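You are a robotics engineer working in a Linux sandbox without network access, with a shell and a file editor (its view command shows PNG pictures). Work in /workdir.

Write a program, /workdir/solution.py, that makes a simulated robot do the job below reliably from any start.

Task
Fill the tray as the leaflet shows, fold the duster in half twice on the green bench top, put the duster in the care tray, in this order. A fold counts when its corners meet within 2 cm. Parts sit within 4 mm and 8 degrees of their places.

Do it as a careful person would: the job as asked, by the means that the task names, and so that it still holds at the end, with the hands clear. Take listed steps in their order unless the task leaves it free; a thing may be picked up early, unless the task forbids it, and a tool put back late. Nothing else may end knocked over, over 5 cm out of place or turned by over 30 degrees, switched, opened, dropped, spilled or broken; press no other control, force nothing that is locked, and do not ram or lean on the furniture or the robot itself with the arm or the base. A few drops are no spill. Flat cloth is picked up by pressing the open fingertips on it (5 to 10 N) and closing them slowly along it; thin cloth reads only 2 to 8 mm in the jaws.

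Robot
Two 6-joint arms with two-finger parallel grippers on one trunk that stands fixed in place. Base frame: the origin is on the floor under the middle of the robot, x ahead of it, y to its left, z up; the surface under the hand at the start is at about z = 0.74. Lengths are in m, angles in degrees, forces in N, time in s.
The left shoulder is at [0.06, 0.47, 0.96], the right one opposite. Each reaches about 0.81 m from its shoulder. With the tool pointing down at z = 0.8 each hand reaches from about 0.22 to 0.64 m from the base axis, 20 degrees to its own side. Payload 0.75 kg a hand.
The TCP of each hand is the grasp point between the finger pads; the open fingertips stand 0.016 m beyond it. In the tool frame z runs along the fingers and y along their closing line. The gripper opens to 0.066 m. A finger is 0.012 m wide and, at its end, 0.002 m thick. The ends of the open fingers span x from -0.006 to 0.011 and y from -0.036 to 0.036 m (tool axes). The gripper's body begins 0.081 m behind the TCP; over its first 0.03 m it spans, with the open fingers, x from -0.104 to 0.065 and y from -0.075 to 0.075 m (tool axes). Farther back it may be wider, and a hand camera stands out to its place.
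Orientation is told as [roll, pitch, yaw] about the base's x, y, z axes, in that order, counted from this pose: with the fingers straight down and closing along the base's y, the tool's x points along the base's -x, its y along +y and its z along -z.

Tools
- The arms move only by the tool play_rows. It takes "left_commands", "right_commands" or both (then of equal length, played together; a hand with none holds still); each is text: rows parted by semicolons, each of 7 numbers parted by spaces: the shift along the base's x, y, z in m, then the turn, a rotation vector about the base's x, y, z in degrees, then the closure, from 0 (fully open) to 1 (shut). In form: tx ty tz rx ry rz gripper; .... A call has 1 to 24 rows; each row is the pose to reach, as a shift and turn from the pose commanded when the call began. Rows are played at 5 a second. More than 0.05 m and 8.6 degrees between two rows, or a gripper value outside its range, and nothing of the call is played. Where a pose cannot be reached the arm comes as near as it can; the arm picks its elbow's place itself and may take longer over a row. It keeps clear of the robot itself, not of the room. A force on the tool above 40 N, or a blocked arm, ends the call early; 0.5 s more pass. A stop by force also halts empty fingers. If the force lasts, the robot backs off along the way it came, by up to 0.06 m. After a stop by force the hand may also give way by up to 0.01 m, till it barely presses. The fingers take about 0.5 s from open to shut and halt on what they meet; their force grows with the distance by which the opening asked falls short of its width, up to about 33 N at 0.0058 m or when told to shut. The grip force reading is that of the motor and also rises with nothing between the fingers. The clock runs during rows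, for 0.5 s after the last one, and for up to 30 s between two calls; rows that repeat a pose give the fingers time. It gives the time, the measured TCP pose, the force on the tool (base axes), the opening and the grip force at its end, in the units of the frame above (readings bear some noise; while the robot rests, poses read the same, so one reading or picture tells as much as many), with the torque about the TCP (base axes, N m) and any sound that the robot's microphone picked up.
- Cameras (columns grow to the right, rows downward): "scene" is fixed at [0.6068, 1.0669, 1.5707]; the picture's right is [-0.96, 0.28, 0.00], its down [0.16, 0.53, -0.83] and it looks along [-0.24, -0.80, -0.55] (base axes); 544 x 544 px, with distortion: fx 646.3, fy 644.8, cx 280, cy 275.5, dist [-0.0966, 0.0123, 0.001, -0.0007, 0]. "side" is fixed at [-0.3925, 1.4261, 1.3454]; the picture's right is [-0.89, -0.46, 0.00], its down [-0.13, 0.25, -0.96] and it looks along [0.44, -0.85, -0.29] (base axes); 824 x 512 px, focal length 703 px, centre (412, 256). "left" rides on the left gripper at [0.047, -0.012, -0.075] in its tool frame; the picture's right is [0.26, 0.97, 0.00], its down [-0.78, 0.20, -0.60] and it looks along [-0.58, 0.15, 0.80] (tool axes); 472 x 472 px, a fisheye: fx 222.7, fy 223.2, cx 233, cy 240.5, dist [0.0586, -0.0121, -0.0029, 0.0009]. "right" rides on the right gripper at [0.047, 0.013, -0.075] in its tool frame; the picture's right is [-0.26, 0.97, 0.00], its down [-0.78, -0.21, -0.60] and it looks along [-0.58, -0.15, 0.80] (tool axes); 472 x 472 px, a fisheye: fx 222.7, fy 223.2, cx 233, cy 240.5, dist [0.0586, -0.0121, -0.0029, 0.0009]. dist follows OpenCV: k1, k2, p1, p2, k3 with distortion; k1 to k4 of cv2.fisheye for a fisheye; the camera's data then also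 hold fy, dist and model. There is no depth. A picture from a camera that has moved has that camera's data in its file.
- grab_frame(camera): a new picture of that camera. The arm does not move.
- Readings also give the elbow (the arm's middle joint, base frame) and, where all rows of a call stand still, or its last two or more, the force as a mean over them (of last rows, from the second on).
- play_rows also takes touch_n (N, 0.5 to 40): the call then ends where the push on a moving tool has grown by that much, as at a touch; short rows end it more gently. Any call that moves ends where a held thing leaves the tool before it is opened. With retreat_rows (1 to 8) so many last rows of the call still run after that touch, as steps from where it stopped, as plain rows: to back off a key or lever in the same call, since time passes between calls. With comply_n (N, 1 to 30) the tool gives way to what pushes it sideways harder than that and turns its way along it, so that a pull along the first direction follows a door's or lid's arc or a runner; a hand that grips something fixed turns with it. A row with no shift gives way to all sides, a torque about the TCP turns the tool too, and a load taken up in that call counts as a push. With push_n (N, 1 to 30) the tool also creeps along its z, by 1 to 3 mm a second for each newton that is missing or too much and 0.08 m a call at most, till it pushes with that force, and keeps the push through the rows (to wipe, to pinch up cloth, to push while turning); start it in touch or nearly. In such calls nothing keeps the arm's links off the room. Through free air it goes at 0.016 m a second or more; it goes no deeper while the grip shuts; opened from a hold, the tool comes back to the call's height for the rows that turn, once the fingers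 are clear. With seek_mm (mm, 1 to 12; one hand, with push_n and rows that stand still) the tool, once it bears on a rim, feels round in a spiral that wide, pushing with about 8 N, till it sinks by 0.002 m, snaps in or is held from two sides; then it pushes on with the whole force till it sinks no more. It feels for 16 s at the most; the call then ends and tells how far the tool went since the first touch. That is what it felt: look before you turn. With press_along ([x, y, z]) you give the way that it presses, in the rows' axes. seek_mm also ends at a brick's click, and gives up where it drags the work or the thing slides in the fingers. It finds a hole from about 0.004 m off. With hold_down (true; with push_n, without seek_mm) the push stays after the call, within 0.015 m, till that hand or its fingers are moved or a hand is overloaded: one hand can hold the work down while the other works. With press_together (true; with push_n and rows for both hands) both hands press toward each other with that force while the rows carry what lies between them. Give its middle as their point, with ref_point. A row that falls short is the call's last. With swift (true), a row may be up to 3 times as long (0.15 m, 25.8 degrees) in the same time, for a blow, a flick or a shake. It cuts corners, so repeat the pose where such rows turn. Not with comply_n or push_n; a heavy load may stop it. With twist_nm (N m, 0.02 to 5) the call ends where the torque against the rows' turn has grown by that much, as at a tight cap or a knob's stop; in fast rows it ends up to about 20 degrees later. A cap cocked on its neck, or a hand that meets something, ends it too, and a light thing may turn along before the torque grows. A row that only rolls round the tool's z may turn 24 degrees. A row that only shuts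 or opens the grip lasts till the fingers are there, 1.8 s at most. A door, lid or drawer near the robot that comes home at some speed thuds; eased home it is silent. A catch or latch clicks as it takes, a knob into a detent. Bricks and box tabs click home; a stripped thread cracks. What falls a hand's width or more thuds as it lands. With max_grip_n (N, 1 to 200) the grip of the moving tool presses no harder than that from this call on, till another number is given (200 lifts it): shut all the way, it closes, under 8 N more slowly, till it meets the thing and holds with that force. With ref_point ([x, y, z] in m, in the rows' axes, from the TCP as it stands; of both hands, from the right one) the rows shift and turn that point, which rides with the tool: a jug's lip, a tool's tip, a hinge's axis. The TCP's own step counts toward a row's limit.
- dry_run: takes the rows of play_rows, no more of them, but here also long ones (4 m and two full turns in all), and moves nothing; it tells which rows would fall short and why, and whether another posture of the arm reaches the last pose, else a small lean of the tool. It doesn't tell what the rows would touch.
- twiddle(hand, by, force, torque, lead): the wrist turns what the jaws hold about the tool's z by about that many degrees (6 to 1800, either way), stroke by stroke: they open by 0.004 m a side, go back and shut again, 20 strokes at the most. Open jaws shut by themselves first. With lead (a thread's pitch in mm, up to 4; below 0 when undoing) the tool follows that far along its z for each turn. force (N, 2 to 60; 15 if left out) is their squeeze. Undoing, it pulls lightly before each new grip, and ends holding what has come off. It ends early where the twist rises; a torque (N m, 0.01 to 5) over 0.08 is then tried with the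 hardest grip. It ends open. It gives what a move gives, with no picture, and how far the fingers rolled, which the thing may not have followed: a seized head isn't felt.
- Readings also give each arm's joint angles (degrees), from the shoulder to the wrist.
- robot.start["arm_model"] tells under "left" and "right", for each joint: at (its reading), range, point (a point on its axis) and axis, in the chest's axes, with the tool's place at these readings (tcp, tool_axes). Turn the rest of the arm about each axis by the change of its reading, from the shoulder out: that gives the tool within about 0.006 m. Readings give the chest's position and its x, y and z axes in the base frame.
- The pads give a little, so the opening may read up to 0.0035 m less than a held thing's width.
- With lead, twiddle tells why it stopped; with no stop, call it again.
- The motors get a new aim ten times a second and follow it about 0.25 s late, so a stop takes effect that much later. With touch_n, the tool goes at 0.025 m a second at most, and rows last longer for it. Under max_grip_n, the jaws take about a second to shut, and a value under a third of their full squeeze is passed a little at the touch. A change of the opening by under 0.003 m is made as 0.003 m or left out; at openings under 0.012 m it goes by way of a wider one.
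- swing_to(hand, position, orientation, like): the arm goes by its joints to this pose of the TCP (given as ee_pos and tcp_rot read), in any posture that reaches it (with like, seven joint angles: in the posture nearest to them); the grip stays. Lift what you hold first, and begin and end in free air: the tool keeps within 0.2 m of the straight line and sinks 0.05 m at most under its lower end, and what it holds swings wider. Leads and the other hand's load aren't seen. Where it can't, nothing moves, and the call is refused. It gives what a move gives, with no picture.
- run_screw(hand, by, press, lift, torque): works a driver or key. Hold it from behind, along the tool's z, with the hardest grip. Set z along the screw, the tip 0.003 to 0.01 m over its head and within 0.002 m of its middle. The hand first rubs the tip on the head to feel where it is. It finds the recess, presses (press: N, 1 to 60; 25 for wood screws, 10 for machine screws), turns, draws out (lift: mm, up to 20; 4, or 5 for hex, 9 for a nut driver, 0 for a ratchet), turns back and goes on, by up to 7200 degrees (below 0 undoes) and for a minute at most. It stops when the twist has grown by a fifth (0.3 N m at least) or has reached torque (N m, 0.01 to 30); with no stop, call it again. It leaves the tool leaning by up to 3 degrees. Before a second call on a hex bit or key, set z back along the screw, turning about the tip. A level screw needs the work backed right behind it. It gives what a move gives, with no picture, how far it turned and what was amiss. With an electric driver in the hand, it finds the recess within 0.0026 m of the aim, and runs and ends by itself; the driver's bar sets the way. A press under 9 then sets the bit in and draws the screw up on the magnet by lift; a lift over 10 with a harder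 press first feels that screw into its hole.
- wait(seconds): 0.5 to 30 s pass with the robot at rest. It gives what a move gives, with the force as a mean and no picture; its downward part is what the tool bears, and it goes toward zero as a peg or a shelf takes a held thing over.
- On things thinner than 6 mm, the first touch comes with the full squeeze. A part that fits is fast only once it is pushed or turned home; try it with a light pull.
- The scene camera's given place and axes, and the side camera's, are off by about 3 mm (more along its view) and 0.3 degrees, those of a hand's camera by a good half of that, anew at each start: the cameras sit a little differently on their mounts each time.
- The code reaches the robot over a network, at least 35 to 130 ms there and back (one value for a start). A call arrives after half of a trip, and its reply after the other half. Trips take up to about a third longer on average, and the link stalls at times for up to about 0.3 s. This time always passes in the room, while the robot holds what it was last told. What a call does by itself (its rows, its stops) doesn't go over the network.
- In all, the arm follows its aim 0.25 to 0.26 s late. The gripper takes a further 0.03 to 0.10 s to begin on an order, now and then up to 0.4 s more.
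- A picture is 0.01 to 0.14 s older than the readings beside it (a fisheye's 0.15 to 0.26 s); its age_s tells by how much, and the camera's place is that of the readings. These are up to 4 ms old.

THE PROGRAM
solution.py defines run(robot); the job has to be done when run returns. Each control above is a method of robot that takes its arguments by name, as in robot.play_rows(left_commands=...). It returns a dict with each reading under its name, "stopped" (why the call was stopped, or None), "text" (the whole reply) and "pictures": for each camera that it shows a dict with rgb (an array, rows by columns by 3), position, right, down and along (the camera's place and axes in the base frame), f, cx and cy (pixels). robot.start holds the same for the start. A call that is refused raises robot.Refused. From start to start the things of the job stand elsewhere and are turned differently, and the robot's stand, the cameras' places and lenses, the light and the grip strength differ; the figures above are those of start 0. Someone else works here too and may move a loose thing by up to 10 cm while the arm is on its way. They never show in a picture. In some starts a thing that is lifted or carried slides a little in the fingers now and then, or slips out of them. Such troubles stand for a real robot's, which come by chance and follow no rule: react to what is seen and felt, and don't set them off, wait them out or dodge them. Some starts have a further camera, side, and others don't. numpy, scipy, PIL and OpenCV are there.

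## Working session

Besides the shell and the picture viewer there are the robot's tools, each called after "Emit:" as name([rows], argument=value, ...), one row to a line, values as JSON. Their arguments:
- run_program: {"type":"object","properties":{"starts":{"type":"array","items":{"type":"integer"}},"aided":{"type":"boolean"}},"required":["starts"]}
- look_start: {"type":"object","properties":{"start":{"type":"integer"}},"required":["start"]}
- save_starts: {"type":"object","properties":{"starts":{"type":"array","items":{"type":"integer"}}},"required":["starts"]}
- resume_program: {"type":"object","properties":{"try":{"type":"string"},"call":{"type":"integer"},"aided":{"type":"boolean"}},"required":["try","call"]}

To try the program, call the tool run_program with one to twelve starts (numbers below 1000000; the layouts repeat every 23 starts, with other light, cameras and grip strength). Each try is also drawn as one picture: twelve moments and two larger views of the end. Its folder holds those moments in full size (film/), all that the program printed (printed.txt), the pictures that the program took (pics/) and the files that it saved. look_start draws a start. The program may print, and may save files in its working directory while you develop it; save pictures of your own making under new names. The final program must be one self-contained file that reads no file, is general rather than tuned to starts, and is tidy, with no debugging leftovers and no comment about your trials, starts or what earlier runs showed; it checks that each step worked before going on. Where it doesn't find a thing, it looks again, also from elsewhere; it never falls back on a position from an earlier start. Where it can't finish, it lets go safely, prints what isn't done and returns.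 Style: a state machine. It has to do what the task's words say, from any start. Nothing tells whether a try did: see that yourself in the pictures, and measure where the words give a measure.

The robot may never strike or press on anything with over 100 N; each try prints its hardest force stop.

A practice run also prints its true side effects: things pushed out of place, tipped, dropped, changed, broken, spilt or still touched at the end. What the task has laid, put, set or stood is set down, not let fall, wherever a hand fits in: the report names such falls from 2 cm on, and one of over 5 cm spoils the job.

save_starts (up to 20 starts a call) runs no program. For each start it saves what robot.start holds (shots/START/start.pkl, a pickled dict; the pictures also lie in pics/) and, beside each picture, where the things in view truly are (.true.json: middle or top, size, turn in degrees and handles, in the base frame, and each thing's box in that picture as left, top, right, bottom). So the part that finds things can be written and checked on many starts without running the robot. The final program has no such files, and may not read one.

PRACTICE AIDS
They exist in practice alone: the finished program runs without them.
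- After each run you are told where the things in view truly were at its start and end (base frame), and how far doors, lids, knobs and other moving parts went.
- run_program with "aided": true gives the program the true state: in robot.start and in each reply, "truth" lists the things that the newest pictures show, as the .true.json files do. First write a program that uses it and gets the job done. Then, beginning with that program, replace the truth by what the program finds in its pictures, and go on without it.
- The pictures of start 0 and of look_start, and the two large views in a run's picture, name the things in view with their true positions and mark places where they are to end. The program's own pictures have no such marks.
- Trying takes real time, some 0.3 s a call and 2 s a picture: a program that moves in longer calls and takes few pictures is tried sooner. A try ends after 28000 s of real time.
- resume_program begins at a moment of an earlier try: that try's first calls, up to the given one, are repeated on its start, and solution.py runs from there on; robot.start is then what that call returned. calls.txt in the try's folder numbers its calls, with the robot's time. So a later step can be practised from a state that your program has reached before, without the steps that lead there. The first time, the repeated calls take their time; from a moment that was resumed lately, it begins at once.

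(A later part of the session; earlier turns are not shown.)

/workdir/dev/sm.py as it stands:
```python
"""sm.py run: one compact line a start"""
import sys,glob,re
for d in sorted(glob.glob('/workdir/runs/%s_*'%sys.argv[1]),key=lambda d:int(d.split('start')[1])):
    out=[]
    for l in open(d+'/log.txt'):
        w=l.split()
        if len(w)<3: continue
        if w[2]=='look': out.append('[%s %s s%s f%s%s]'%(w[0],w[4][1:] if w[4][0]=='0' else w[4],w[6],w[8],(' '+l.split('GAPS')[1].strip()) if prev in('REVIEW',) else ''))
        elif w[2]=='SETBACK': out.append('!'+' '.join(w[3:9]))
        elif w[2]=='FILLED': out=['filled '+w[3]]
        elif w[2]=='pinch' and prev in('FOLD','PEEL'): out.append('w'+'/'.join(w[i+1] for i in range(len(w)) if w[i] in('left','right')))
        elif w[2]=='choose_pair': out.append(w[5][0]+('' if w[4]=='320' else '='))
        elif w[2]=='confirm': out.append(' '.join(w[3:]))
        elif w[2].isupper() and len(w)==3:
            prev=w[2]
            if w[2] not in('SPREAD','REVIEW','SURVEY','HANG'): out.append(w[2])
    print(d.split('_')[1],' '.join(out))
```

Emit:
run_program(starts=[1,2,4,5,6,7,12,16,18,20,21,22], aided=true)

```text
start 1: the program ran to its end; ended at 956 s after 539 calls; force stops 0; side effects: care wax on the floor; care oil on the floor; care block on the floor; care stick2 on the floor; picture: runs/080_start1/film.png
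truly, at the start (base frame, m): wax tin middle [0.414, 0.282, 0.755], turned -114.0 degrees; oil bottle middle [0.363, 0.443, 0.782], turned -55.0 degrees; cork sanding block middle [0.503, 0.485, 0.757], turned -30.0 degrees; filler stick middle [0.333, 0.108, 0.766], turned -157.0 degrees; filler stick middle [0.389, 0.151, 0.766], turned -7.0 degrees; duster middle [0.577, 0.214, 0.761], its own corners [[0.538, 0.324, 0.742], [0.554, 0.225, 0.741], [0.692, 0.144, 0.742], [0.52, 0.237, 0.756]], 20% lying open; green bench top top [0.658, 0.0, 0.74], turned -90.0 degrees; care tray top [0.441, -0.325, 0.744], turned -90.0 degrees
truly, at the end (base frame, m): wax tin middle [0.495, 0.573, 0.015], turned 84.0 degrees; oil bottle middle [0.297, 0.616, 0.017], turned 0.0 degrees; cork sanding block middle [0.447, 0.748, 0.022], turned 0.0 degrees; filler stick middle [0.397, 0.751, 0.766], turned -103.0 degrees; filler stick middle [0.349, 0.739, 0.008], turned 0.0 degrees; duster middle [0.437, 0.004, 0.744], its own corners [[0.422, 0.107, 0.744], [0.438, 0.097, 0.749], [0.443, 0.101, 0.742], [0.439, 0.1, 0.748]], 27% lying open; green bench top top [0.658, 0.0, 0.74], turned -90.0 degrees; care tray top [0.441, -0.325, 0.744], turned -90.0 degrees; care tray middle [0.478, -0.325, 0.755], turned -90.0 degrees; leaflet middle [0.822, -0.202, 0.873], turned -71.0 degrees
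truly, parts that move: sample box lid flap turns from 90 (shut) to 0 (open) degrees: 0 at the start, 0 to 0 on the way, 0 at the end

start 2: the program ran to its end; ended at 917 s after 520 calls; force stops 2, the hardest at 40 N; side effects: none; picture: runs/080_start2/film.png
truly, at the start (base frame, m): wax tin middle [0.373, 0.182, 0.755], turned -125.0 degrees; oil bottle middle [0.438, 0.375, 0.782], turned 150.0 degrees; cork sanding block middle [0.313, 0.087, 0.757], turned -139.0 degrees; filler stick middle [0.493, 0.36, 0.766], turned 43.0 degrees; filler stick middle [0.366, 0.28, 0.766], turned -172.0 degrees; duster middle [0.561, 0.245, 0.756], its own corners [[0.537, 0.364, 0.743], [0.53, 0.267, 0.744], [0.646, 0.152, 0.741], [0.54, 0.263, 0.787]], 20% lying open; green bench top top [0.608, -0.05, 0.74], turned -90.0 degrees; care tray top [0.391, -0.375, 0.744], turned -90.0 degrees
truly, at the end (base frame, m): wax tin middle [0.494, 0.748, 0.755], turned -82.0 degrees; oil bottle middle [0.297, 0.746, 0.782], turned 165.0 degrees; cork sanding block middle [0.443, 0.743, 0.757], turned -81.0 degrees; filler stick middle [0.529, 0.351, 0.748], turned 58.0 degrees; filler stick middle [0.352, 0.744, 0.766], turned -140.0 degrees; duster middle [0.382, 0.063, 0.751], its own corners [[0.366, 0.143, 0.741], [0.451, 0.02, 0.741], [0.318, 0.01, 0.741], [0.34, 0.052, 0.75]], 35% lying open; green bench top top [0.608, -0.05, 0.74], turned -90.0 degrees; care tray top [0.391, -0.375, 0.744], turned -90.0 degrees; care tray middle [0.428, -0.375, 0.755], turned -90.0 degrees
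truly, parts that move: sample box lid flap turns from 90 (shut) to 0 (open) degrees: 0 at the start, 0 to 0 on the way, 0 at the end; sample box right lid wing turns from 90 (shut) to 0 (open) degrees: 0 at the start, 0 to 0 on the way, 0 at the end; sample box lid turns from 90 (shut) to 0 (open) degrees: 0 at the start, 0 to 0 on the way, 0 at the end; sample box left lid wing turns from 90 (shut) to 0 (open) degrees: 0 at the start, 0 to 0 on the way, 0 at the end

start 4: the program ran to its end; ended at 946 s after 498 calls; force stops 2, the hardest at 50 N; side effects: care oil on the floor; picture: runs/080_start4/film.png
truly, at the start (base frame, m): wax tin middle [0.386, 0.322, 0.755], turned -41.0 degrees; oil bottle middle [0.387, 0.011, 0.782], turned 104.0 degrees; cork sanding block middle [0.316, 0.17, 0.757], turned -63.0 degrees; filler stick middle [0.449, 0.451, 0.766], turned 147.0 degrees; filler stick middle [0.272, 0.304, 0.766], turned 88.0 degrees; duster middle [0.539, 0.231, 0.758], its own corners [[0.529, 0.348, 0.741], [0.541, 0.251, 0.74], [0.626, 0.129, 0.741], [0.491, 0.247, 0.762]], 20% lying open; green bench top top [0.608, -0.05, 0.74], turned -90.0 degrees; care tray top [0.391, -0.375, 0.744], turned -90.0 degrees
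truly, at the end (base frame, m): wax tin middle [0.495, 0.752, 0.755], turned -17.0 degrees; cork sanding block middle [0.442, 0.751, 0.757], turned -13.0 degrees; filler stick middle [0.992, 0.543, 0.747], turned 0.0 degrees; filler stick middle [0.438, 0.253, 0.748], turned 164.0 degrees; duster middle [0.477, 0.021, 0.745], its own corners [[0.555, -0.134, 0.743], [0.359, 0.016, 0.762], [0.472, 0.21, 0.742], [0.423, -0.009, 0.74]], 42% lying open; green bench top top [0.608, -0.05, 0.74], turned -90.0 degrees; care tray top [0.391, -0.375, 0.744], turned -90.0 degrees; care tray middle [0.428, -0.375, 0.755], turned -90.0 degrees; leaflet middle [0.794, -0.152, 0.873], turned -71.0 degrees

start 5: the program ran to its end; ended at 1024 s after 554 calls; force stops 0; side effects: none; picture: runs/080_start5/film.png
truly, at the start (base frame, m): wax tin middle [0.328, 0.086, 0.755], turned -137.0 degrees; oil bottle middle [0.344, 0.163, 0.782], turned -65.0 degrees; cork sanding block middle [0.467, 0.436, 0.757], turned -168.0 degrees; filler stick middle [0.378, 0.436, 0.766], turned -162.0 degrees; filler stick middle [0.29, 0.248, 0.766], turned 22.0 degrees; duster middle [0.551, 0.197, 0.758], its own corners [[0.481, 0.305, 0.747], [0.525, 0.213, 0.741], [0.676, 0.129, 0.741], [0.496, 0.192, 0.764]], 21% lying open; green bench top top [0.608, -0.05, 0.74], turned -90.0 degrees; care tray top [0.391, -0.375, 0.744], turned -90.0 degrees
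truly, at the end (base frame, m): wax tin middle [0.478, 0.75, 0.755], turned -82.0 degrees; oil bottle middle [0.299, 0.745, 0.782], turned -18.0 degrees; cork sanding block middle [0.429, 0.752, 0.757], turned -170.0 degrees; filler stick middle [0.396, 0.746, 0.766], turned -156.0 degrees; filler stick middle [0.349, 0.745, 0.766], turned 64.0 degrees; duster middle [0.37, 0.023, 0.746], its own corners [[0.341, 0.115, 0.741], [0.334, 0.106, 0.746], [0.333, 0.114, 0.748], [0.341, 0.109, 0.741]], 25% lying open; green bench top top [0.608, -0.05, 0.74], turned -90.0 degrees; care tray top [0.391, -0.375, 0.744], turned -90.0 degrees; care tray middle [0.428, -0.375, 0.755], turned -90.0 degrees; leaflet middle [0.735, -0.151, 0.873], turned -87.0 degrees

start 6: the program ran to its end; ended at 949 s after 507 calls; force stops 0; side effects: none; picture: runs/080_start6/film.png
truly, at the start (base frame, m): wax tin middle [0.418, 0.379, 0.755], turned -168.0 degrees; oil bottle middle [0.374, 0.233, 0.782], turned -178.0 degrees; cork sanding block middle [0.435, 0.025, 0.757], turned -112.0 degrees; filler stick middle [0.338, 0.16, 0.766], turned 67.0 degrees; filler stick middle [0.353, 0.394, 0.766], turned 33.0 degrees; duster middle [0.563, 0.243, 0.76], its own corners [[0.524, 0.363, 0.741], [0.524, 0.259, 0.746], [0.654, 0.138, 0.741], [0.562, 0.267, 0.788]], 19% lying open; green bench top top [0.608, -0.05, 0.74], turned -90.0 degrees; care tray top [0.391, -0.375, 0.744], turned -90.0 degrees; care tray middle [0.428, -0.375, 0.755], turned -90.0 degrees; leaflet middle [0.76, -0.155, 0.873], turned -90.0 degrees
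truly, at the end (base frame, m): wax tin middle [0.494, 0.752, 0.755], turned -154.0 degrees; oil bottle middle [0.293, 0.744, 0.782], turned -141.0 degrees; cork sanding block middle [0.429, 0.751, 0.757], turned -60.0 degrees; filler stick middle [0.39, 0.748, 0.766], turned 115.0 degrees; filler stick middle [0.347, 0.75, 0.766], turned 50.0 degrees; duster middle [0.375, -0.009, 0.742], its own corners [[0.23, 0.133, 0.741], [0.487, 0.1, 0.755], [0.514, -0.155, 0.742], [0.237, -0.104, 0.749]], 91% lying open; green bench top top [0.608, -0.05, 0.74], turned -90.0 degrees; care tray top [0.391, -0.375, 0.744], turned -90.0 degrees; care tray middle [0.428, -0.375, 0.755], turned -90.0 degrees

start 7: the program ran to its end; ended at 932 s after 532 calls; force stops 0; side effects: care wax on the floor; care oil on the floor; care block on the floor; care stick2 on the floor; picture: runs/080_start7/film.png
truly, at the start (base frame, m): wax tin middle [0.321, 0.379, 0.755], turned -40.0 degrees; oil bottle middle [0.317, 0.475, 0.782], turned -38.0 degrees; cork sanding block middle [0.346, 0.302, 0.757], turned 180.0 degrees; filler stick middle [0.378, 0.506, 0.766], turned -61.0 degrees; filler stick middle [0.585, 0.406, 0.766], turned 0.0 degrees; duster middle [0.524, 0.259, 0.76], its own corners [[0.491, 0.359, 0.741], [0.506, 0.265, 0.741], [0.615, 0.162, 0.741], [0.488, 0.264, 0.786]], 20% lying open; green bench top top [0.608, 0.05, 0.74], turned -90.0 degrees; care tray top [0.391, -0.275, 0.744], turned -90.0 degrees; care tray middle [0.428, -0.275, 0.755], turned -90.0 degrees
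truly, at the end (base frame, m): wax tin middle [0.351, 0.79, 0.015], turned -5.0 degrees; oil bottle middle [0.261, 0.791, 0.017], turned 40.0 degrees; cork sanding block middle [0.455, 0.644, 0.022], turned 47.0 degrees; filler stick middle [0.363, 0.596, 0.748], turned -139.0 degrees; filler stick middle [0.989, 1.125, 0.008], turned 0.0 degrees; duster middle [0.288, 0.0, 0.739], its own corners [[0.452, 0.083, 0.747], [0.226, 0.165, 0.7], [0.215, -0.009, 0.713], [0.317, -0.092, 0.741]], 61% lying open; green bench top top [0.608, 0.05, 0.74], turned -90.0 degrees; care tray top [0.391, -0.275, 0.744], turned -90.0 degrees; care tray middle [0.428, -0.275, 0.755], turned -90.0 degrees

start 12: the program ran to its end; ended at 910 s after 493 calls; force stops 0; side effects: none; picture: runs/080_start12/film.png
truly, at the start (base frame, m): wax tin middle [0.403, 0.401, 0.755], turned 11.0 degrees; oil bottle middle [0.42, 0.073, 0.782], turned 129.0 degrees; cork sanding block middle [0.39, 0.154, 0.757], turned -96.0 degrees; filler stick middle [0.329, -0.009, 0.766], turned -48.0 degrees; filler stick middle [0.29, 0.257, 0.766], turned -122.0 degrees; duster middle [0.545, 0.223, 0.759], its own corners [[0.529, 0.342, 0.741], [0.517, 0.245, 0.741], [0.643, 0.135, 0.741], [0.479, 0.232, 0.769]], 22% lying open; green bench top top [0.608, -0.05, 0.74], turned -90.0 degrees; care tray top [0.391, -0.375, 0.744], turned -90.0 degrees; care tray middle [0.428, -0.375, 0.755], turned -90.0 degrees; leaflet middle [0.751, -0.102, 0.873], turned -93.0 degrees
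truly, at the end (base frame, m): wax tin middle [0.505, 0.736, 0.755], turned 22.0 degrees; oil bottle middle [0.311, 0.74, 0.782], turned 177.0 degrees; cork sanding block middle [0.451, 0.733, 0.757], turned -44.0 degrees; filler stick middle [0.417, 0.736, 0.766], turned 13.0 degrees; filler stick middle [0.353, 0.74, 0.766], turned -77.0 degrees; duster middle [0.375, -0.001, 0.753], its own corners [[0.396, 0.141, 0.741], [0.41, 0.014, 0.751], [0.378, -0.152, 0.755], [0.335, 0.064, 0.741]], 35% lying open; green bench top top [0.608, -0.05, 0.74], turned -90.0 degrees; care tray top [0.391, -0.375, 0.744], turned -90.0 degrees; care tray middle [0.428, -0.375, 0.755], turned -90.0 degrees; leaflet middle [0.751, -0.102, 0.873], turned -93.0 degrees

start 16: the program ran to its end; ended at 927 s after 501 calls; force stops 0; side effects: care wax on the floor; care oil on the floor; care block on the floor; care stick1 on the floor; picture: runs/080_start16/film.png
truly, at the start (base frame, m): wax tin middle [0.475, 0.373, 0.755], turned 98.0 degrees; oil bottle middle [0.3, 0.422, 0.782], turned 46.0 degrees; cork sanding block middle [0.464, 0.051, 0.757], turned 84.0 degrees; filler stick middle [0.329, 0.297, 0.766], turned -160.0 degrees; filler stick middle [0.374, 0.332, 0.766], turned -61.0 degrees; duster middle [0.634, 0.284, 0.757], its own corners [[0.609, 0.411, 0.741], [0.626, 0.295, 0.741], [0.717, 0.174, 0.741], [0.576, 0.278, 0.741]], 22% lying open; green bench top top [0.658, 0.0, 0.74], turned -90.0 degrees; care tray top [0.441, -0.325, 0.744], turned -90.0 degrees; care tray middle [0.478, -0.325, 0.755], turned -90.0 degrees
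truly, at the end (base frame, m): wax tin middle [0.492, 0.431, 0.015], turned 110.0 degrees; oil bottle middle [0.298, 0.564, 0.017], turned 0.0 degrees; cork sanding block middle [0.354, 0.699, 0.017], turned -37.0 degrees; filler stick middle [0.398, 0.741, 0.008], turned 0.0 degrees; filler stick middle [0.444, 0.37, 0.748], turned -90.0 degrees; duster middle [0.354, 0.023, 0.747], its own corners [[0.278, 0.21, 0.746], [0.452, 0.029, 0.764], [0.279, -0.154, 0.741], [0.439, 0.049, 0.758]], 37% lying open; green bench top top [0.658, 0.0, 0.74], turned -90.0 degrees; care tray top [0.441, -0.325, 0.744], turned -90.0 degrees; care tray middle [0.478, -0.325, 0.755], turned -90.0 degrees
truly, parts that move: sample box lid flap turns from 90 (shut) to 0 (open) degrees: 0 at the start, 0 to 0 on the way, 0 at the end

start 18: the program ran to its end; ended at 957 s after 526 calls; force stops 0; side effects: care wax on the floor; care oil on the floor; care block on the floor; care stick1 on the floor; care stick2 on the floor; picture: runs/080_start18/film.png
truly, at the start (base frame, m): wax tin middle [0.368, 0.408, 0.755], turned -96.0 degrees; oil bottle middle [0.346, 0.13, 0.782], turned -23.0 degrees; cork sanding block middle [0.338, 0.247, 0.757], turned 40.0 degrees; filler stick middle [0.299, 0.314, 0.766], turned 37.0 degrees; filler stick middle [0.279, 0.468, 0.766], turned 74.0 degrees; duster middle [0.536, 0.296, 0.758], its own corners [[0.494, 0.418, 0.744], [0.522, 0.317, 0.741], [0.634, 0.192, 0.741], [0.489, 0.293, 0.784]], 20% lying open; green bench top top [0.608, 0.05, 0.74], turned -90.0 degrees; care tray top [0.391, -0.275, 0.744], turned -90.0 degrees; care tray middle [0.428, -0.275, 0.755], turned -90.0 degrees
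truly, at the end (base frame, m): wax tin middle [0.431, 0.741, 0.027], turned -81.0 degrees; oil bottle middle [0.27, 0.795, 0.017], turned 27.0 degrees; cork sanding block middle [0.357, 0.925, 0.022], turned -31.0 degrees; filler stick middle [0.379, 0.737, 0.026], turned 67.0 degrees; filler stick middle [0.345, 0.745, 0.026], turned 79.0 degrees; duster middle [0.387, 0.05, 0.745], its own corners [[0.371, 0.146, 0.743], [0.373, 0.139, 0.741], [0.355, 0.145, 0.741], [0.371, 0.136, 0.743]], 26% lying open; green bench top top [0.608, 0.05, 0.74], turned -90.0 degrees; care tray top [0.391, -0.277, 0.744], turned -90.0 degrees; care tray middle [0.428, -0.277, 0.755], turned -90.0 degrees; leaflet middle [0.747, -0.167, 0.873], turned -104.0 degrees

start 20: the program ran to its end; ended at 966 s after 524 calls; force stops 0; side effects: care wax on the floor; care oil on the floor; care block on the floor; care stick1 on the floor; care stick2 on the floor; picture: runs/080_start20/film.png
truly, at the start (base frame, m): wax tin middle [0.431, 0.476, 0.755], turned 38.0 degrees; oil bottle middle [0.43, 0.224, 0.782], turned 34.0 degrees; cork sanding block middle [0.569, 0.419, 0.757], turned -74.0 degrees; filler stick middle [0.41, 0.37, 0.766], turned -9.0 degrees; filler stick middle [0.309, 0.377, 0.766], turned -102.0 degrees; duster middle [0.589, 0.255, 0.759], its own corners [[0.56, 0.367, 0.741], [0.597, 0.27, 0.741], [0.678, 0.169, 0.741], [0.547, 0.278, 0.778]], 20% lying open; green bench top top [0.658, 0.0, 0.74], turned -90.0 degrees; care tray top [0.441, -0.325, 0.744], turned -90.0 degrees; care tray middle [0.478, -0.325, 0.755], turned -90.0 degrees
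truly, at the end (base frame, m): wax tin middle [0.5, 0.411, 0.015], turned 35.0 degrees; oil bottle middle [0.313, 0.637, 0.017], turned -177.0 degrees; cork sanding block middle [0.216, 1.211, 0.022], turned 75.0 degrees; filler stick middle [0.544, 0.778, 0.008], turned 177.0 degrees; filler stick middle [0.349, 0.772, 0.032], turned 80.0 degrees; duster middle [0.402, -0.009, 0.743], its own corners [[0.358, -0.171, 0.741], [0.317, 0.121, 0.741], [0.331, 0.139, 0.742], [0.351, -0.146, 0.756]], 50% lying open; green bench top top [0.658, 0.0, 0.74], turned -90.0 degrees; care tray top [0.441, -0.326, 0.744], turned -90.0 degrees; care tray middle [0.478, -0.326, 0.755], turned -90.0 degrees; leaflet middle [0.804, -0.178, 0.873], turned -104.0 degrees
truly, parts that move: sample box lid flap turns from 90 (shut) to 0 (open) degrees: 0 at the start, 0 to 0 on the way, 0 at the end

start 21: the program ran to its end; ended at 917 s after 543 calls; force stops 0; side effects: none; picture: runs/080_start21/film.png
truly, at the start (base frame, m): wax tin middle [0.377, 0.329, 0.755], turned -18.0 degrees; oil bottle middle [0.306, 0.229, 0.782], turned 8.0 degrees; cork sanding block middle [0.41, 0.026, 0.757], turned 159.0 degrees; filler stick middle [0.411, 0.247, 0.766], turned 157.0 degrees; filler stick middle [0.379, 0.405, 0.766], turned 109.0 degrees; duster middle [0.576, 0.243, 0.757], its own corners [[0.524, 0.346, 0.741], [0.565, 0.245, 0.743], [0.688, 0.166, 0.741], [0.503, 0.217, 0.741]], 26% lying open; green bench top top [0.608, -0.05, 0.74], turned -90.0 degrees; care tray top [0.391, -0.375, 0.744], turned -90.0 degrees
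truly, at the end (base frame, m): wax tin middle [0.528, 0.748, 0.767], turned 96.0 degrees; oil bottle middle [0.302, 0.739, 0.782], turned 52.0 degrees; cork sanding block middle [0.459, 0.734, 0.757], turned -146.0 degrees; filler stick middle [0.402, 0.741, 0.766], turned -170.0 degrees; filler stick middle [0.352, 0.741, 0.766], turned 120.0 degrees; duster middle [0.386, -0.001, 0.754], its own corners [[0.341, -0.148, 0.741], [0.313, 0.029, 0.753], [0.414, 0.126, 0.742], [0.382, 0.082, 0.755]], 33% lying open; green bench top top [0.608, -0.05, 0.74], turned -90.0 degrees; care tray top [0.391, -0.375, 0.744], turned -90.0 degrees; care tray middle [0.428, -0.375, 0.755], turned -90.0 degrees; leaflet middle [0.773, -0.195, 0.873], turned -77.0 degrees

start 22: the program ran to its end; ended at 1045 s after 586 calls; force stops 2, the hardest at 40 N; side effects: none; picture: runs/080_start22/film.png
truly, at the start (base frame, m): wax tin middle [0.436, 0.316, 0.755], turned 19.0 degrees; oil bottle middle [0.287, 0.064, 0.782], turned 8.0 degrees; cork sanding block middle [0.291, 0.247, 0.757], turned 170.0 degrees; filler stick middle [0.425, 0.478, 0.766], turned 30.0 degrees; filler stick middle [0.41, 0.041, 0.766], turned 141.0 degrees; duster middle [0.524, 0.214, 0.761], its own corners [[0.518, 0.328, 0.742], [0.524, 0.227, 0.74], [0.595, 0.097, 0.741], [0.488, 0.251, 0.766]], 20% lying open; green bench top top [0.608, -0.05, 0.74], turned -90.0 degrees; care tray top [0.391, -0.375, 0.744], turned -90.0 degrees; care tray middle [0.428, -0.375, 0.755], turned -90.0 degrees
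truly, at the end (base frame, m): wax tin middle [0.498, 0.739, 0.755], turned 45.0 degrees; oil bottle middle [0.312, 0.745, 0.782], turned 70.0 degrees; cork sanding block middle [0.309, 0.746, 0.841], turned -148.0 degrees; filler stick middle [0.425, 0.477, 0.766], turned 45.0 degrees; filler stick middle [0.363, 0.74, 0.766], turned -169.0 degrees; duster middle [0.359, -0.006, 0.744], its own corners [[0.296, 0.064, 0.743], [0.289, 0.066, 0.746], [0.289, 0.059, 0.747], [0.3, 0.066, 0.742]], 24% lying open; green bench top top [0.608, -0.05, 0.74], turned -90.0 degrees; care tray top [0.391, -0.375, 0.744], turned -90.0 degrees; care tray middle [0.428, -0.375, 0.755], turned -90.0 degrees; leaflet middle [0.771, -0.127, 0.873], turned -94.0 degrees
truly, parts that move: sample box lid flap turns from 90 (shut) to 0 (open) degrees: 0 at the start, 0 to 0 on the way, 0 at the end; sample box right lid wing turns from 90 (shut) to 0 (open) degrees: 0 at the start, 0 to 0 on the way, 0 at the end; sample box lid turns from 90 (shut) to 0 (open) degrees: 0 at the start, 0 to 0 on the way, 0 at the end; sample box left lid wing turns from 90 (shut) to 0 (open) degrees: 0 at the start, 0 to 0 on the way, 0 at the end
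```

```bash
cd /workdir/dev; python sm.py 080 | cut -c1-900; python fs.py 080 | cut -c1-200
```

```text
start1 [61 .19 s33 f225] DRAG !the fingers missed the duster [86 .24 s25 f209] DRAG !the fingers missed the duster [107 .26 s18 f206] DRAG [136 .54 s21 f157] f= [163 1.02 s7 f11] SMOOTH [173 1.05 s3 f12] FOLD w2.6/2.1 [199 .52 s5 f12 21:9 30:8] SLIDE [215 .52 s9 f12 21:9 30:9] FOLD w3.1/2.6 !left hand out of reach, approached [250 .26 s6 f7 10:18 20:12 21:15 30:10 31:17 32:6] ACCEPT PEEL !the fingers missed the duster [263 .25 s8 f154] DRAG [286 .35 s33 f198] DRAG [309 .34 s12 f188] f [337 .52 s18 f140] b= [377 .94 s11 f18] SMOOTH [386 1.00 s10 f8] SMOOTH [397 1.00 s8 f6] SMOOTH [407 1.02 s8 f7] FOLD w1.8/2.1 [439 .53 s4 f9 10:2 32:4] SLIDE [455 .52 s5 f13 10:2 32:3] FOLD w2.9/2.6 [483 .28 s12 f22 10:18 20:20 21:11 30:17 31:1 32:12] TIDY [494 .28 s12 f22 10:15 20:19 21:9 30:17 31:2 32:7] TIDY [506 .28 s12 f23 10:18 20:22 21:12 30:18 31:4 32:8] TIDY [517 .28 s11 f24 10:20 20:22 21:11 30:1
start2 [66 .23 s20 f199] DRAG [88 .26 s17 f214] DRAG !the fingers missed the duster [102 .26 s14 f211] DRAG [123 .34 s24 f168] f [147 .46 s1000 f281] b [177 .89 s14 f53] f= [206 .94 s10 f28] SMOOTH [217 .93 s13 f30] b= [250 1.04 s6 f14] SMOOTH [261 1.04 s5 f11] SMOOTH [271 1.04 s4 f12] SMOOTH [282 1.04 s4 f11] f= [311 1.04 s3 f13] FOLD w2.4/1.9 [340 .52 s6 f13 21:9 30:5] SLIDE [354 .52 s5 f15 21:9 30:4] FOLD w3.2/3.0 [387 .27 s13 f20 10:3 20:23 21:24 30:4 31:4 32:26] TIDY [398 .27 s14 f23 10:2 20:23 21:22 30:4 31:5 32:26] TIDY [410 .27 s14 f25 10:3 20:25 21:22 30:2 31:5 32:27] TIDY [421 .27 s15 f23 10:3 20:27 21:25 30:2 31:5 32:29] TIDY [432 .27 s15 f22 10:5 20:30 21:25 30:1 31:6 32:30] ACCEPT PEEL w2.2 [458 .33 s19 f165] f [493 .38 s20 f188] f !stopped in row 12 (right hand):
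start4 [69 .20 s20 f208] DRAG [96 .40 s32 f191] f [126 .53 s26 f159] b [157 .57 s19 f147] DRAG [173 .32 s34 f210] DRAG [194 .31 s26 f239] f [218 .53 s20 f123] b [246 .42 s27 f227] DRAG [263 .30 s45 f198] DRAG [285 .22 s38 f174] DRAG [302 .37 s18 f164] DRAG [321 .27 s24 f209] b [350 .43 s21 f200] DRAG [371 .40 s40 f183] f [395 .44 s27 f247] f [425 .34 s26 f181] f [454 .40 s21 f216] DRAG [475 .30 s19 f229] f
start5 [61 .22 s17 f207] DRAG [81 .30 s16 f178] f [111 .96 s12 f26] SMOOTH [121 .93 s14 f29] b= [155 1.03 s4 f11] FOLD w2.1/2.1 [181 .52 s3 f9 21:2 30:5] SLIDE [198 .52 s5 f16 21:1 30:5] FOLD w2.4/2.4 [231 .26 s17 f16 10:9 20:24 21:23 30:4 31:8 32:26] ACCEPT PEEL !the fingers missed the duster [246 .26 s18 f142] DRAG [266 .37 s19 f170] DRAG [283 .32 s18 f209] f [315 .54 s26 f217] b [344 .70 s16 f132] f= [376 .83 s15 f58] b= [407 1.01 s8 f9] SMOOTH [418 1.02 s7 f7] FOLD w2.1/2.1 [445 .51 s9 f11 21:4 30:14] SLIDE [461 .51 s8 f13 21:4 30:15] FOLD w3.2/2.4 !left hand out of reach, approached [496 .25 s12 f11 10:13 20:12 21:7 30:6 31:10 32:12] TIDY [507 .25 s12 f12 10:11 20:9 21:7 30:6 31:9 32:11] TIDY [519 .25 s13 f13 10:12 20:9 21:8 30:5 31:10 32:11] TIDY [530 .25 s12 f12 10:11 20:8 21:7 30:5 31:9 32:10] TIDY [543 .25 s12 f13 10:12 20:9 21:7 30:6 31:9 32:11] TIDY [554 .25 s11 f12 10:12 20:1
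start6 [58 .23 s27 f197] DRAG [84 .32 s12 f197] f [111 .97 s7 f22] SMOOTH [122 1.02 s5 f6] SMOOTH [132 1.04 s4 f9] FOLD w2.0/2.2 [157 .52 s9 f13 21:9 30:2] SLIDE [173 .52 s7 f12 21:9 30:2] FOLD w3.2/2.5 [205 .28 s12 f22 10:21 20:21 21:3 30:22 31:5 32:3] TIDY [216 .28 s11 f22 10:20 20:19 21:4 30:20 31:4 32:3] TIDY [227 .28 s11 f23 10:21 20:19 21:4 30:21 31:4 32:3] TIDY [238 .28 s11 f23 10:21 20:21 21:4 30:22 31:4 32:2] TIDY [250 .28 s12 f25 10:25 20:24 21:3 30:23 31:3 32:1] TIDY [261 .28 s13 f24 10:25 20:25 21:3 30:24 31:4 32:2] PEEL w2.0 [287 .29 s27 f173] DRAG [304 .34 s22 f185] DRAG [326 .47 s27 f196] f [356 .49 s15 f148] f [383 .34 s42 f212] DRAG [407 .22 s13 f218] DRAG [429 .37 s16 f160] DRAG [449 .36 s20 f171] f= [480 .51 s16 f143] b
start7 [69 .24 s25 f186] DRAG [93 .25 s1000 f280] f [122 .52 s17 f139] DRAG [141 .35 s1000 f261] f [167 .56 s16 f136] b [199 .86 s20 f48] f= [226 .95 s12 f26] SMOOTH [237 .94 s16 f18] b= [266 .99 s19 f11] SMOOTH [277 1.01 s18 f7] f= [304 .96 s11 f25] SMOOTH !right hand out of reach, approached [321 .96 s15 f26] b= [351 1.00 s8 f26] SMOOTH [362 1.01 s11 f8] DRAG [386 .41 s23 f184] f [418 .64 s20 f136] b= [452 .65 s18 f182] f= !the fingers missed the duster [475 .65 s30 f180] f= [506 .71 s26 f93] b=
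start12 [61 .21 s21 f204] DRAG [85 .29 s27 f137] f [116 .41 s26 f201] b [145 .55 s11 f160] f [176 .52 s36 f102] b [204 .91 s10 f43] f= [228 1.02 s4 f12] FOLD w2.4/2.2 [253 .51 s6 f11 21:3 30:9] SLIDE [272 .51 s5 f12 21:4 30:9] FOLD w3.0/2.4 [305 .27 s4 f10 10:6 20:4 21:2 30:6 31:9 32:8] ACCEPT PEEL w1.9 [324 .33 s16 f187] f [347 .58 s28 f222] b [380 .76 s16 f70] DRAG [397 .32 s18 f133] f [425 .56 s19 f185] b !the fingers missed the duster [448 .56 s19 f189] b [477 .76 s18 f55] DRAG
start16 [66 .23 s1000 f278] DRAG [93 .33 s27 f207] f [120 .66 s24 f168] b= [154 .72 s22 f61] f= [185 .77 s17 f54] DRAG [207 .39 s21 f140] f [235 .47 s18 f211] b [266 .72 s22 f92] DRAG [284 .26 s1000 f262] DRAG [310 .35 s24 f181] DRAG [336 .39 s20 f220] f [363 .46 s15 f225] b [395 .42 s10 f207] DRAG !the fingers missed the duster [411 .44 s11 f185] DRAG !the fingers missed the duster [430 .44 s11 f162] b [460 .40 s12 f263] DRAG [477 .36 s36 f153] b
start18 [61 .23 s33 f206] DRAG [86 .30 s14 f194] f [119 .59 s39 f155] f !right hand out of reach, approached [155 .45 s16 f150] DRAG !the fingers missed the duster [175 .45 s20 f147] DRAG [198 .29 s16 f210] DRAG [218 .31 s20 f230] f [248 .49 s12 f178] b [282 .82 s23 f56] f= [307 .66 s22 f162] b= [345 .96 s14 f11] SMOOTH [356 .99 s14 f11] f= !right hand out of reach, approached [391 1.00 s3 f7] SMOOTH [401 1.03 s4 f9] FOLD w2.0/2.1 [426 .53 s2 f12 21:3 30:12] SLIDE [442 .53 s2 f11 21:3 30:12] FOLD w2.9/2.7 [469 .26 s7 f21 10:8 20:14 21:17 30:12 31:7 32:18] TIDY [481 .26 s8 f21 10:7 20:15 21:17 30:11 31:5 32:18] TIDY [492 .27 s8 f23 10:7 20:14 21:18 30:10 31:4 32:18] TIDY [503 .27 s7 f24 10:7 20:16 21:19 30:10 31:5 32:19] TIDY [514 .26 s7 f23 10:7 20:15 21:18 30:9 31:4 32:18] TIDY [526 .26 s7 f21 10:8 20:16 21:19 30:10 31:4 32:18]
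start20 [62 .21 s20 f201] DRAG [83 .32 s23 f128] DRAG [109 .36 s35 f205] DRAG [127 .22 s18 f191] DRAG [145 .35 s25 f199] DRAG [170 .45 s26 f149] f [199 .72 s17 f156] b= [232 1.01 s10 f12] SMOOTH [242 .99 s8 f13] b= [272 1.05 s8 f13] SMOOTH [282 1.04 s4 f12] FOLD w2.4/1.9 [310 .49 s7 f16 10:4 32:10] PEEL w1.9 [331 .44 s25 f155] f !left hand out of reach, approached [364 .61 s16 f157] DRAG [390 .43 s33 f197] f [424 .57 s14 f160] b [459 .96 s10 f21] f= [491 1.03 s5 f14] FOLD w9.2/2.4 [524 .51 s13 f33 21:23 30:30]
start21 [61 .27 s21 f204] DRAG [82 .41 s15 f190] DRAG [107 .28 s15 f238] b [141 .54 s1000 f250] f [176 .89 s19 f43] DRAG [202 .40 s41 f128] f [229 .42 s30 f187] DRAG [249 .32 s23 f169] DRAG [270 .27 s22 f202] f [300 .51 s19 f118] b= [327 .94 s19 f23] SMOOTH [338 .94 s17 f23] f= [370 1.02 s10 f8] SMOOTH [380 1.02 s12 f13] SMOOTH [390 1.03 s13 f15] SMOOTH [400 1.03 s13 f14] b= [424 .94 s14 f19] SMOOTH [435 .96 s14 f27] f= [464 .95 s8 f54] b= [498 1.01 s15 f12] SMOOTH [508 1.03 s14 f14] SMOOTH [518 1.02 s14 f11] SMOOTH [529 1.02 s14 f12] DRAG
start22 [65 .20 s28 f187] DRAG [92 .37 s29 f144] f !the fingers missed the duster [116 .35 s28 f156] f [149 .44 s12 f162] b= [176 .69 s21 f122] f= [206 .96 s11 f24] SMOOTH [217 .95 s13 f24] b= [241 .97 s9 f27] SMOOTH [250 1.04 s7 f14] FOLD w2.2/2.0 [274 .51 s7 f12 21:2 30:10] SLIDE [290 .50 s9 f18 21:2 30:10] FOLD w8.8/6.5 !stopped in row 5 (left hand): [327 .27 s26 f45 10:37 20:43 21:6 30:5 31:33 32:39] PEEL w1.8 [349 .26 s13 f210] DRAG [378 .23 s13 f172] DRAG [398 .42 s23 f136] b [429 .44 s17 f130] f [459 .89 s11 f66] b= [492 .98 s6 f11] SMOOTH [502 1.02 s4 f13] SMOOTH [511 1.02 s6 f10] FOLD w2.5/2.0 [535 .51 s6 f11 21:4 30:16] SLIDE [551 .50 s6 f12 21:3 30:17] FOLD w2.7/2.5 !stopped in row 5 (left hand): [586 .26 s7 f11 10:8 20:9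 21:7 30:5 31:12 32:14] ACCEPT
080s1:199 F1 2.6/2.1 s5 f12 shear +4 sides L292 R297 N294 F295 z4 | far-near L(-9 +3) R(+0 -1)
080s1:439 F1 1.8/2.1 s4 f9 shear -4 sides L279 R289 N293 F273 z16 | far-near L(+1 -2) R(+1 +1)
080s1:483    F2 2.9/2.6 s12 f22 in: inner-outer N(+2 -1) F(+2 +0) | out N(-15 -9) F(+0 -6) outer far-near(-1 +5) WORST 20
080s2:340 F1 2.4/1.9 s6 f13 shear +4 sides L290 R288 N297 F294 z3 | far-near L(-2 +3) R(-4 +3)
080s2:387    F2 3.2/3.0 s13 f20 in: inner-outer N(+2 +4) F(-2 +2) | out N(+1 +3) F(-15 -18) outer far-near(+2 -1) WORST 26
080s5:181 F1 2.1/2.1 s3 f9 shear -5 sides L292 R294 N297 F285 z1 | far-near L(+1 -1) R(-1 +5)
080s5:231    F2 2.4/2.4 s17 f16 in: inner-outer N(+5 +1) F(-0 -1) | out N(+2 +2) F(-13 -19) outer far-near(+7 -4) WORST 26
080s5:445 F1 2.1/2.1 s9 f11 shear +1 sides L283 R286 N289 F288 z11 | far-near L(-8 +0) R(+3 +0)
080s6:157 F1 2.0/2.2 s9 f13 shear -1 sides L285 R294 N295 F293 z6 | far-near L(-1 +1) R(-8 +3)
080s6:205    F2 3.2/2.5 s12 f22 in: inner-outer N(+2 +9) F(-1 +1) | out N(-2 +2) F(-15 -15) outer far-near(+2 -1) WORST 22
080s12:253 F1 2.4/2.2 s6 f11 shear -2 sides L289 R291 N291 F292 z6 | far-near L(-3 +0) R(-1 -3)
080s12:305    F2 3.0/2.4 s4 f10 in: inner-outer N(-4 +0) F(-0 +4) | out N(-2 +0) F(-2 -5) outer far-near(-4 -2) WORST 9
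080s18:426 F1 2.0/2.1 s2 f12 shear +4 sides L296 R282 N294 F289 z18 | far-near L(-2 +0) R(-4 -1)
080s18:469    F2 2.9/2.7 s7 f21 in: inner-outer N(-2 +3) F(-0 +2) | out N(+9 -8) F(-15 -7) outer far-near(+6 -3) WORST 18
080s20:310 F1 2.4/1.9 s7 f16 shear -2 sides L279 R283 N297 F278 z19 | far-near L(+0 +1) R(-5 +7)
080s20:524 F1 9.2/2.4 s13 f33 shear -4 sides L290 R280 N286 F286 z14 | far-near L(-14 -18) R(+7 -25)
080s22:274 F1 2.2/2.0 s7 f12 shear -0 sides L290 R288 N288 F293 z10 | far-near L(-1 -1) R(+2 +0)
080s22:535 F1 2.5/2.0 s6 f11 shear +3 sides L286 R286 N287 F289 z13 | far-near L(-2 +3) R(-4 -1)
```

```bash
cd /workdir/dev; python t44.py 2 080 | cut -c1-220; grep -h "variant" ../runs/080_*/log.txt | wc -l; for s in 1 2 5 6 12 18 22; do echo s$s; grep -E "variant|  pic" ../runs/080_start$s/log.txt | tr '\n' ';'; echo; done; H=0.115 python t43.py 080s1:249 080s1:482 080s2:386 080s2:409 080s5:230 080s5:495 080s6:204 080s6:237 080s12:304 080s18:468 080s22:326 080s22:585
```

```text
080s1:215 0132 aim(+4 -3)(+18 -126) w3.1/6.2 w3.1/2.9 moved (+30 -2)(-31 +0)(+31 -2)(-34 +2) tips(+4 -5)(+18 -126) w3.1/2.6
      hang (+2 +5)(+4 -3)(+9 -3) span 117/117 pull 5.7 laid (+13 -1)(-4 -1)(-1 +3) WORST 18
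080s1:455 1203 aim(+6 -7)(+15 -120) w2.9/2.6 moved (+27 +2)(-34 +0)(+21 -1)(-32 -1) tips(+1 -6)(+11 -124) w2.9/2.6
      hang (+1 -3)(-12 -16)(-4 -3) span 117/119 pull 6.3 laid (-1 +5)(-15 -9)(-1 -1) WORST 20
080s2:354 0132 aim(+8 -7)(+14 -129) w10.3/6.2 w9.5/2.7 w9.7/3.0 moved (+30 +2)(-36 +4)(+29 +1)(-23 -4) tips(+4 -7)(+16 -130) w3.2/3.0
      hang (+0 +0)(+0 +0)(-18 -13) span 119/120 pull 6.0 laid (+2 -1)(+1 +3)(-13 -19) WORST 26
080s5:198 0132 aim(+8 -8)(+22 -124) w2.4/7.7 w2.4/6.6 w2.4/5.9 moved (+29 +3)(-35 -4)(+27 +2)(-35 -3) tips(+4 -10)(+19 -124) w2.4/2.4
      hang (-3 +8)(+0 -2)(-6 -3) span 114/114 pull 6.9 laid (+7 -4)(+2 +2)(-6 -23) WORST 26
080s5:461 2310 aim(+6 -6)(+22 -126) w6.6/2.4 w3.2/2.4 moved (+27 -1)(-38 +2)(+27 +0)(-40 +2) tips(+2 -6)(+18 -124) w3.2/2.4
      hang (-8 +8)(-8 +3)(+2 +0) span 115/115 pull 8.6 laid (+7 +1)(+3 -5)(+4 +6) WORST 13
080s6:173 2310 aim(+4 -8)(+13 -132) w7.3/2.5 w9.5/8.5 w3.2/2.5 moved (+30 +7)(-31 -3)(+30 +3)(-31 -1) tips(+4 -8)(+11 -132) w3.2/2.5
      hang (+0 +0)(+5 -2)(-10 -11) span 122/121 pull 5.5 laid (+2 -1)(-2 +2)(-13 -16) WORST 22
080s12:272 1023 aim(-3 +0)(+7 -116) w3.0/6.5 w6.2/6.2 w3.0/2.7 moved (+37 +11)(-34 +7)(+39 +12)(-32 +2) tips(-4 -2)(+6 -116) w3.0/2.4
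      hang (-5 -6)(+2 -7)(-6 -10) span 113/113 pull 5.3 laid (-4 -2)(-2 +0)(-6 -7) WORST 9
080s18:442 0132 aim(+5 -7)(+13 -128) w2.9/2.7 moved (+25 +1)(-37 -2)(+27 +1)(-26 -6) tips(-1 -12)(+8 -126) w2.9/2.7
      hang (-5 +1)(-29 +5)(-8 -13) span 111/111 pull 13.1 laid (+6 -3)(+9 -8)(-9 -10) WORST 18
080s22:290 1023 aim(-2 +4)(+11 -100) w11.0/6.5 w10.7/6.5 w10.5/7.0 moved (+31 -7)(-28 -2)(+30 -8)(-29 -3) tips(-4 +2)(+10 -100) w8.8/6.5
      hang (+34 +0)(-7 -4)(+16 +3) span 102/104 pull 5.0 laid (+4 +37)(-2 -6)(+3 +33) WORST 43
080s22:551 2310 aim(-1 +6)(+8 -110) w8.8/2.5 w2.7/2.5 moved (+31 +7)(-34 +2)(+32 +10)(-34 +5) tips(-5 +2)(+8 -110) w2.7/2.5
      hang (+0 +11)(+7 -2)(+2 +3) span 110/111 pull 6.0 laid (+11 +7)(+0 +7)(+7 +5) WORST 14
10
s1
215 385    variant ((0.014, 0.016), (22, 36), 18);234 423    pic;239 428    pic;455 812    variant ((0.014, 0.016), (22, 36), 10);471 838    pic;475 842    pic;
s2
354 618    variant ((0.014, 0.016), (22, 36), 18);375 665    pic;379 669    pic;
s5
198 357    variant ((0.014, 0.016), (22, 36), 18);219 416    pic;223 420    pic;461 853    variant ((0.014, 0.016), (22, 36), 18);481 895    pic;485 899    pic;
s6
173 311    variant ((0.014, 0.016), (22, 36), 18);192 356    pic;197 361    pic;
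s12
272 479    variant ((0.014, 0.016), (22, 36), 18);293 536    pic;297 540    pic;
s18
442 810    variant ((0.014, 0.016), (22, 36), 10);457 836    pic;461 840    pic;
s22
290 504    variant ((0.014, 0.016), (22, 36), 18);311 562    pic;316 568    pic;551 983    variant ((0.014, 0.016), (22, 36), 18);570 1021    pic;575 1027    pic;
```

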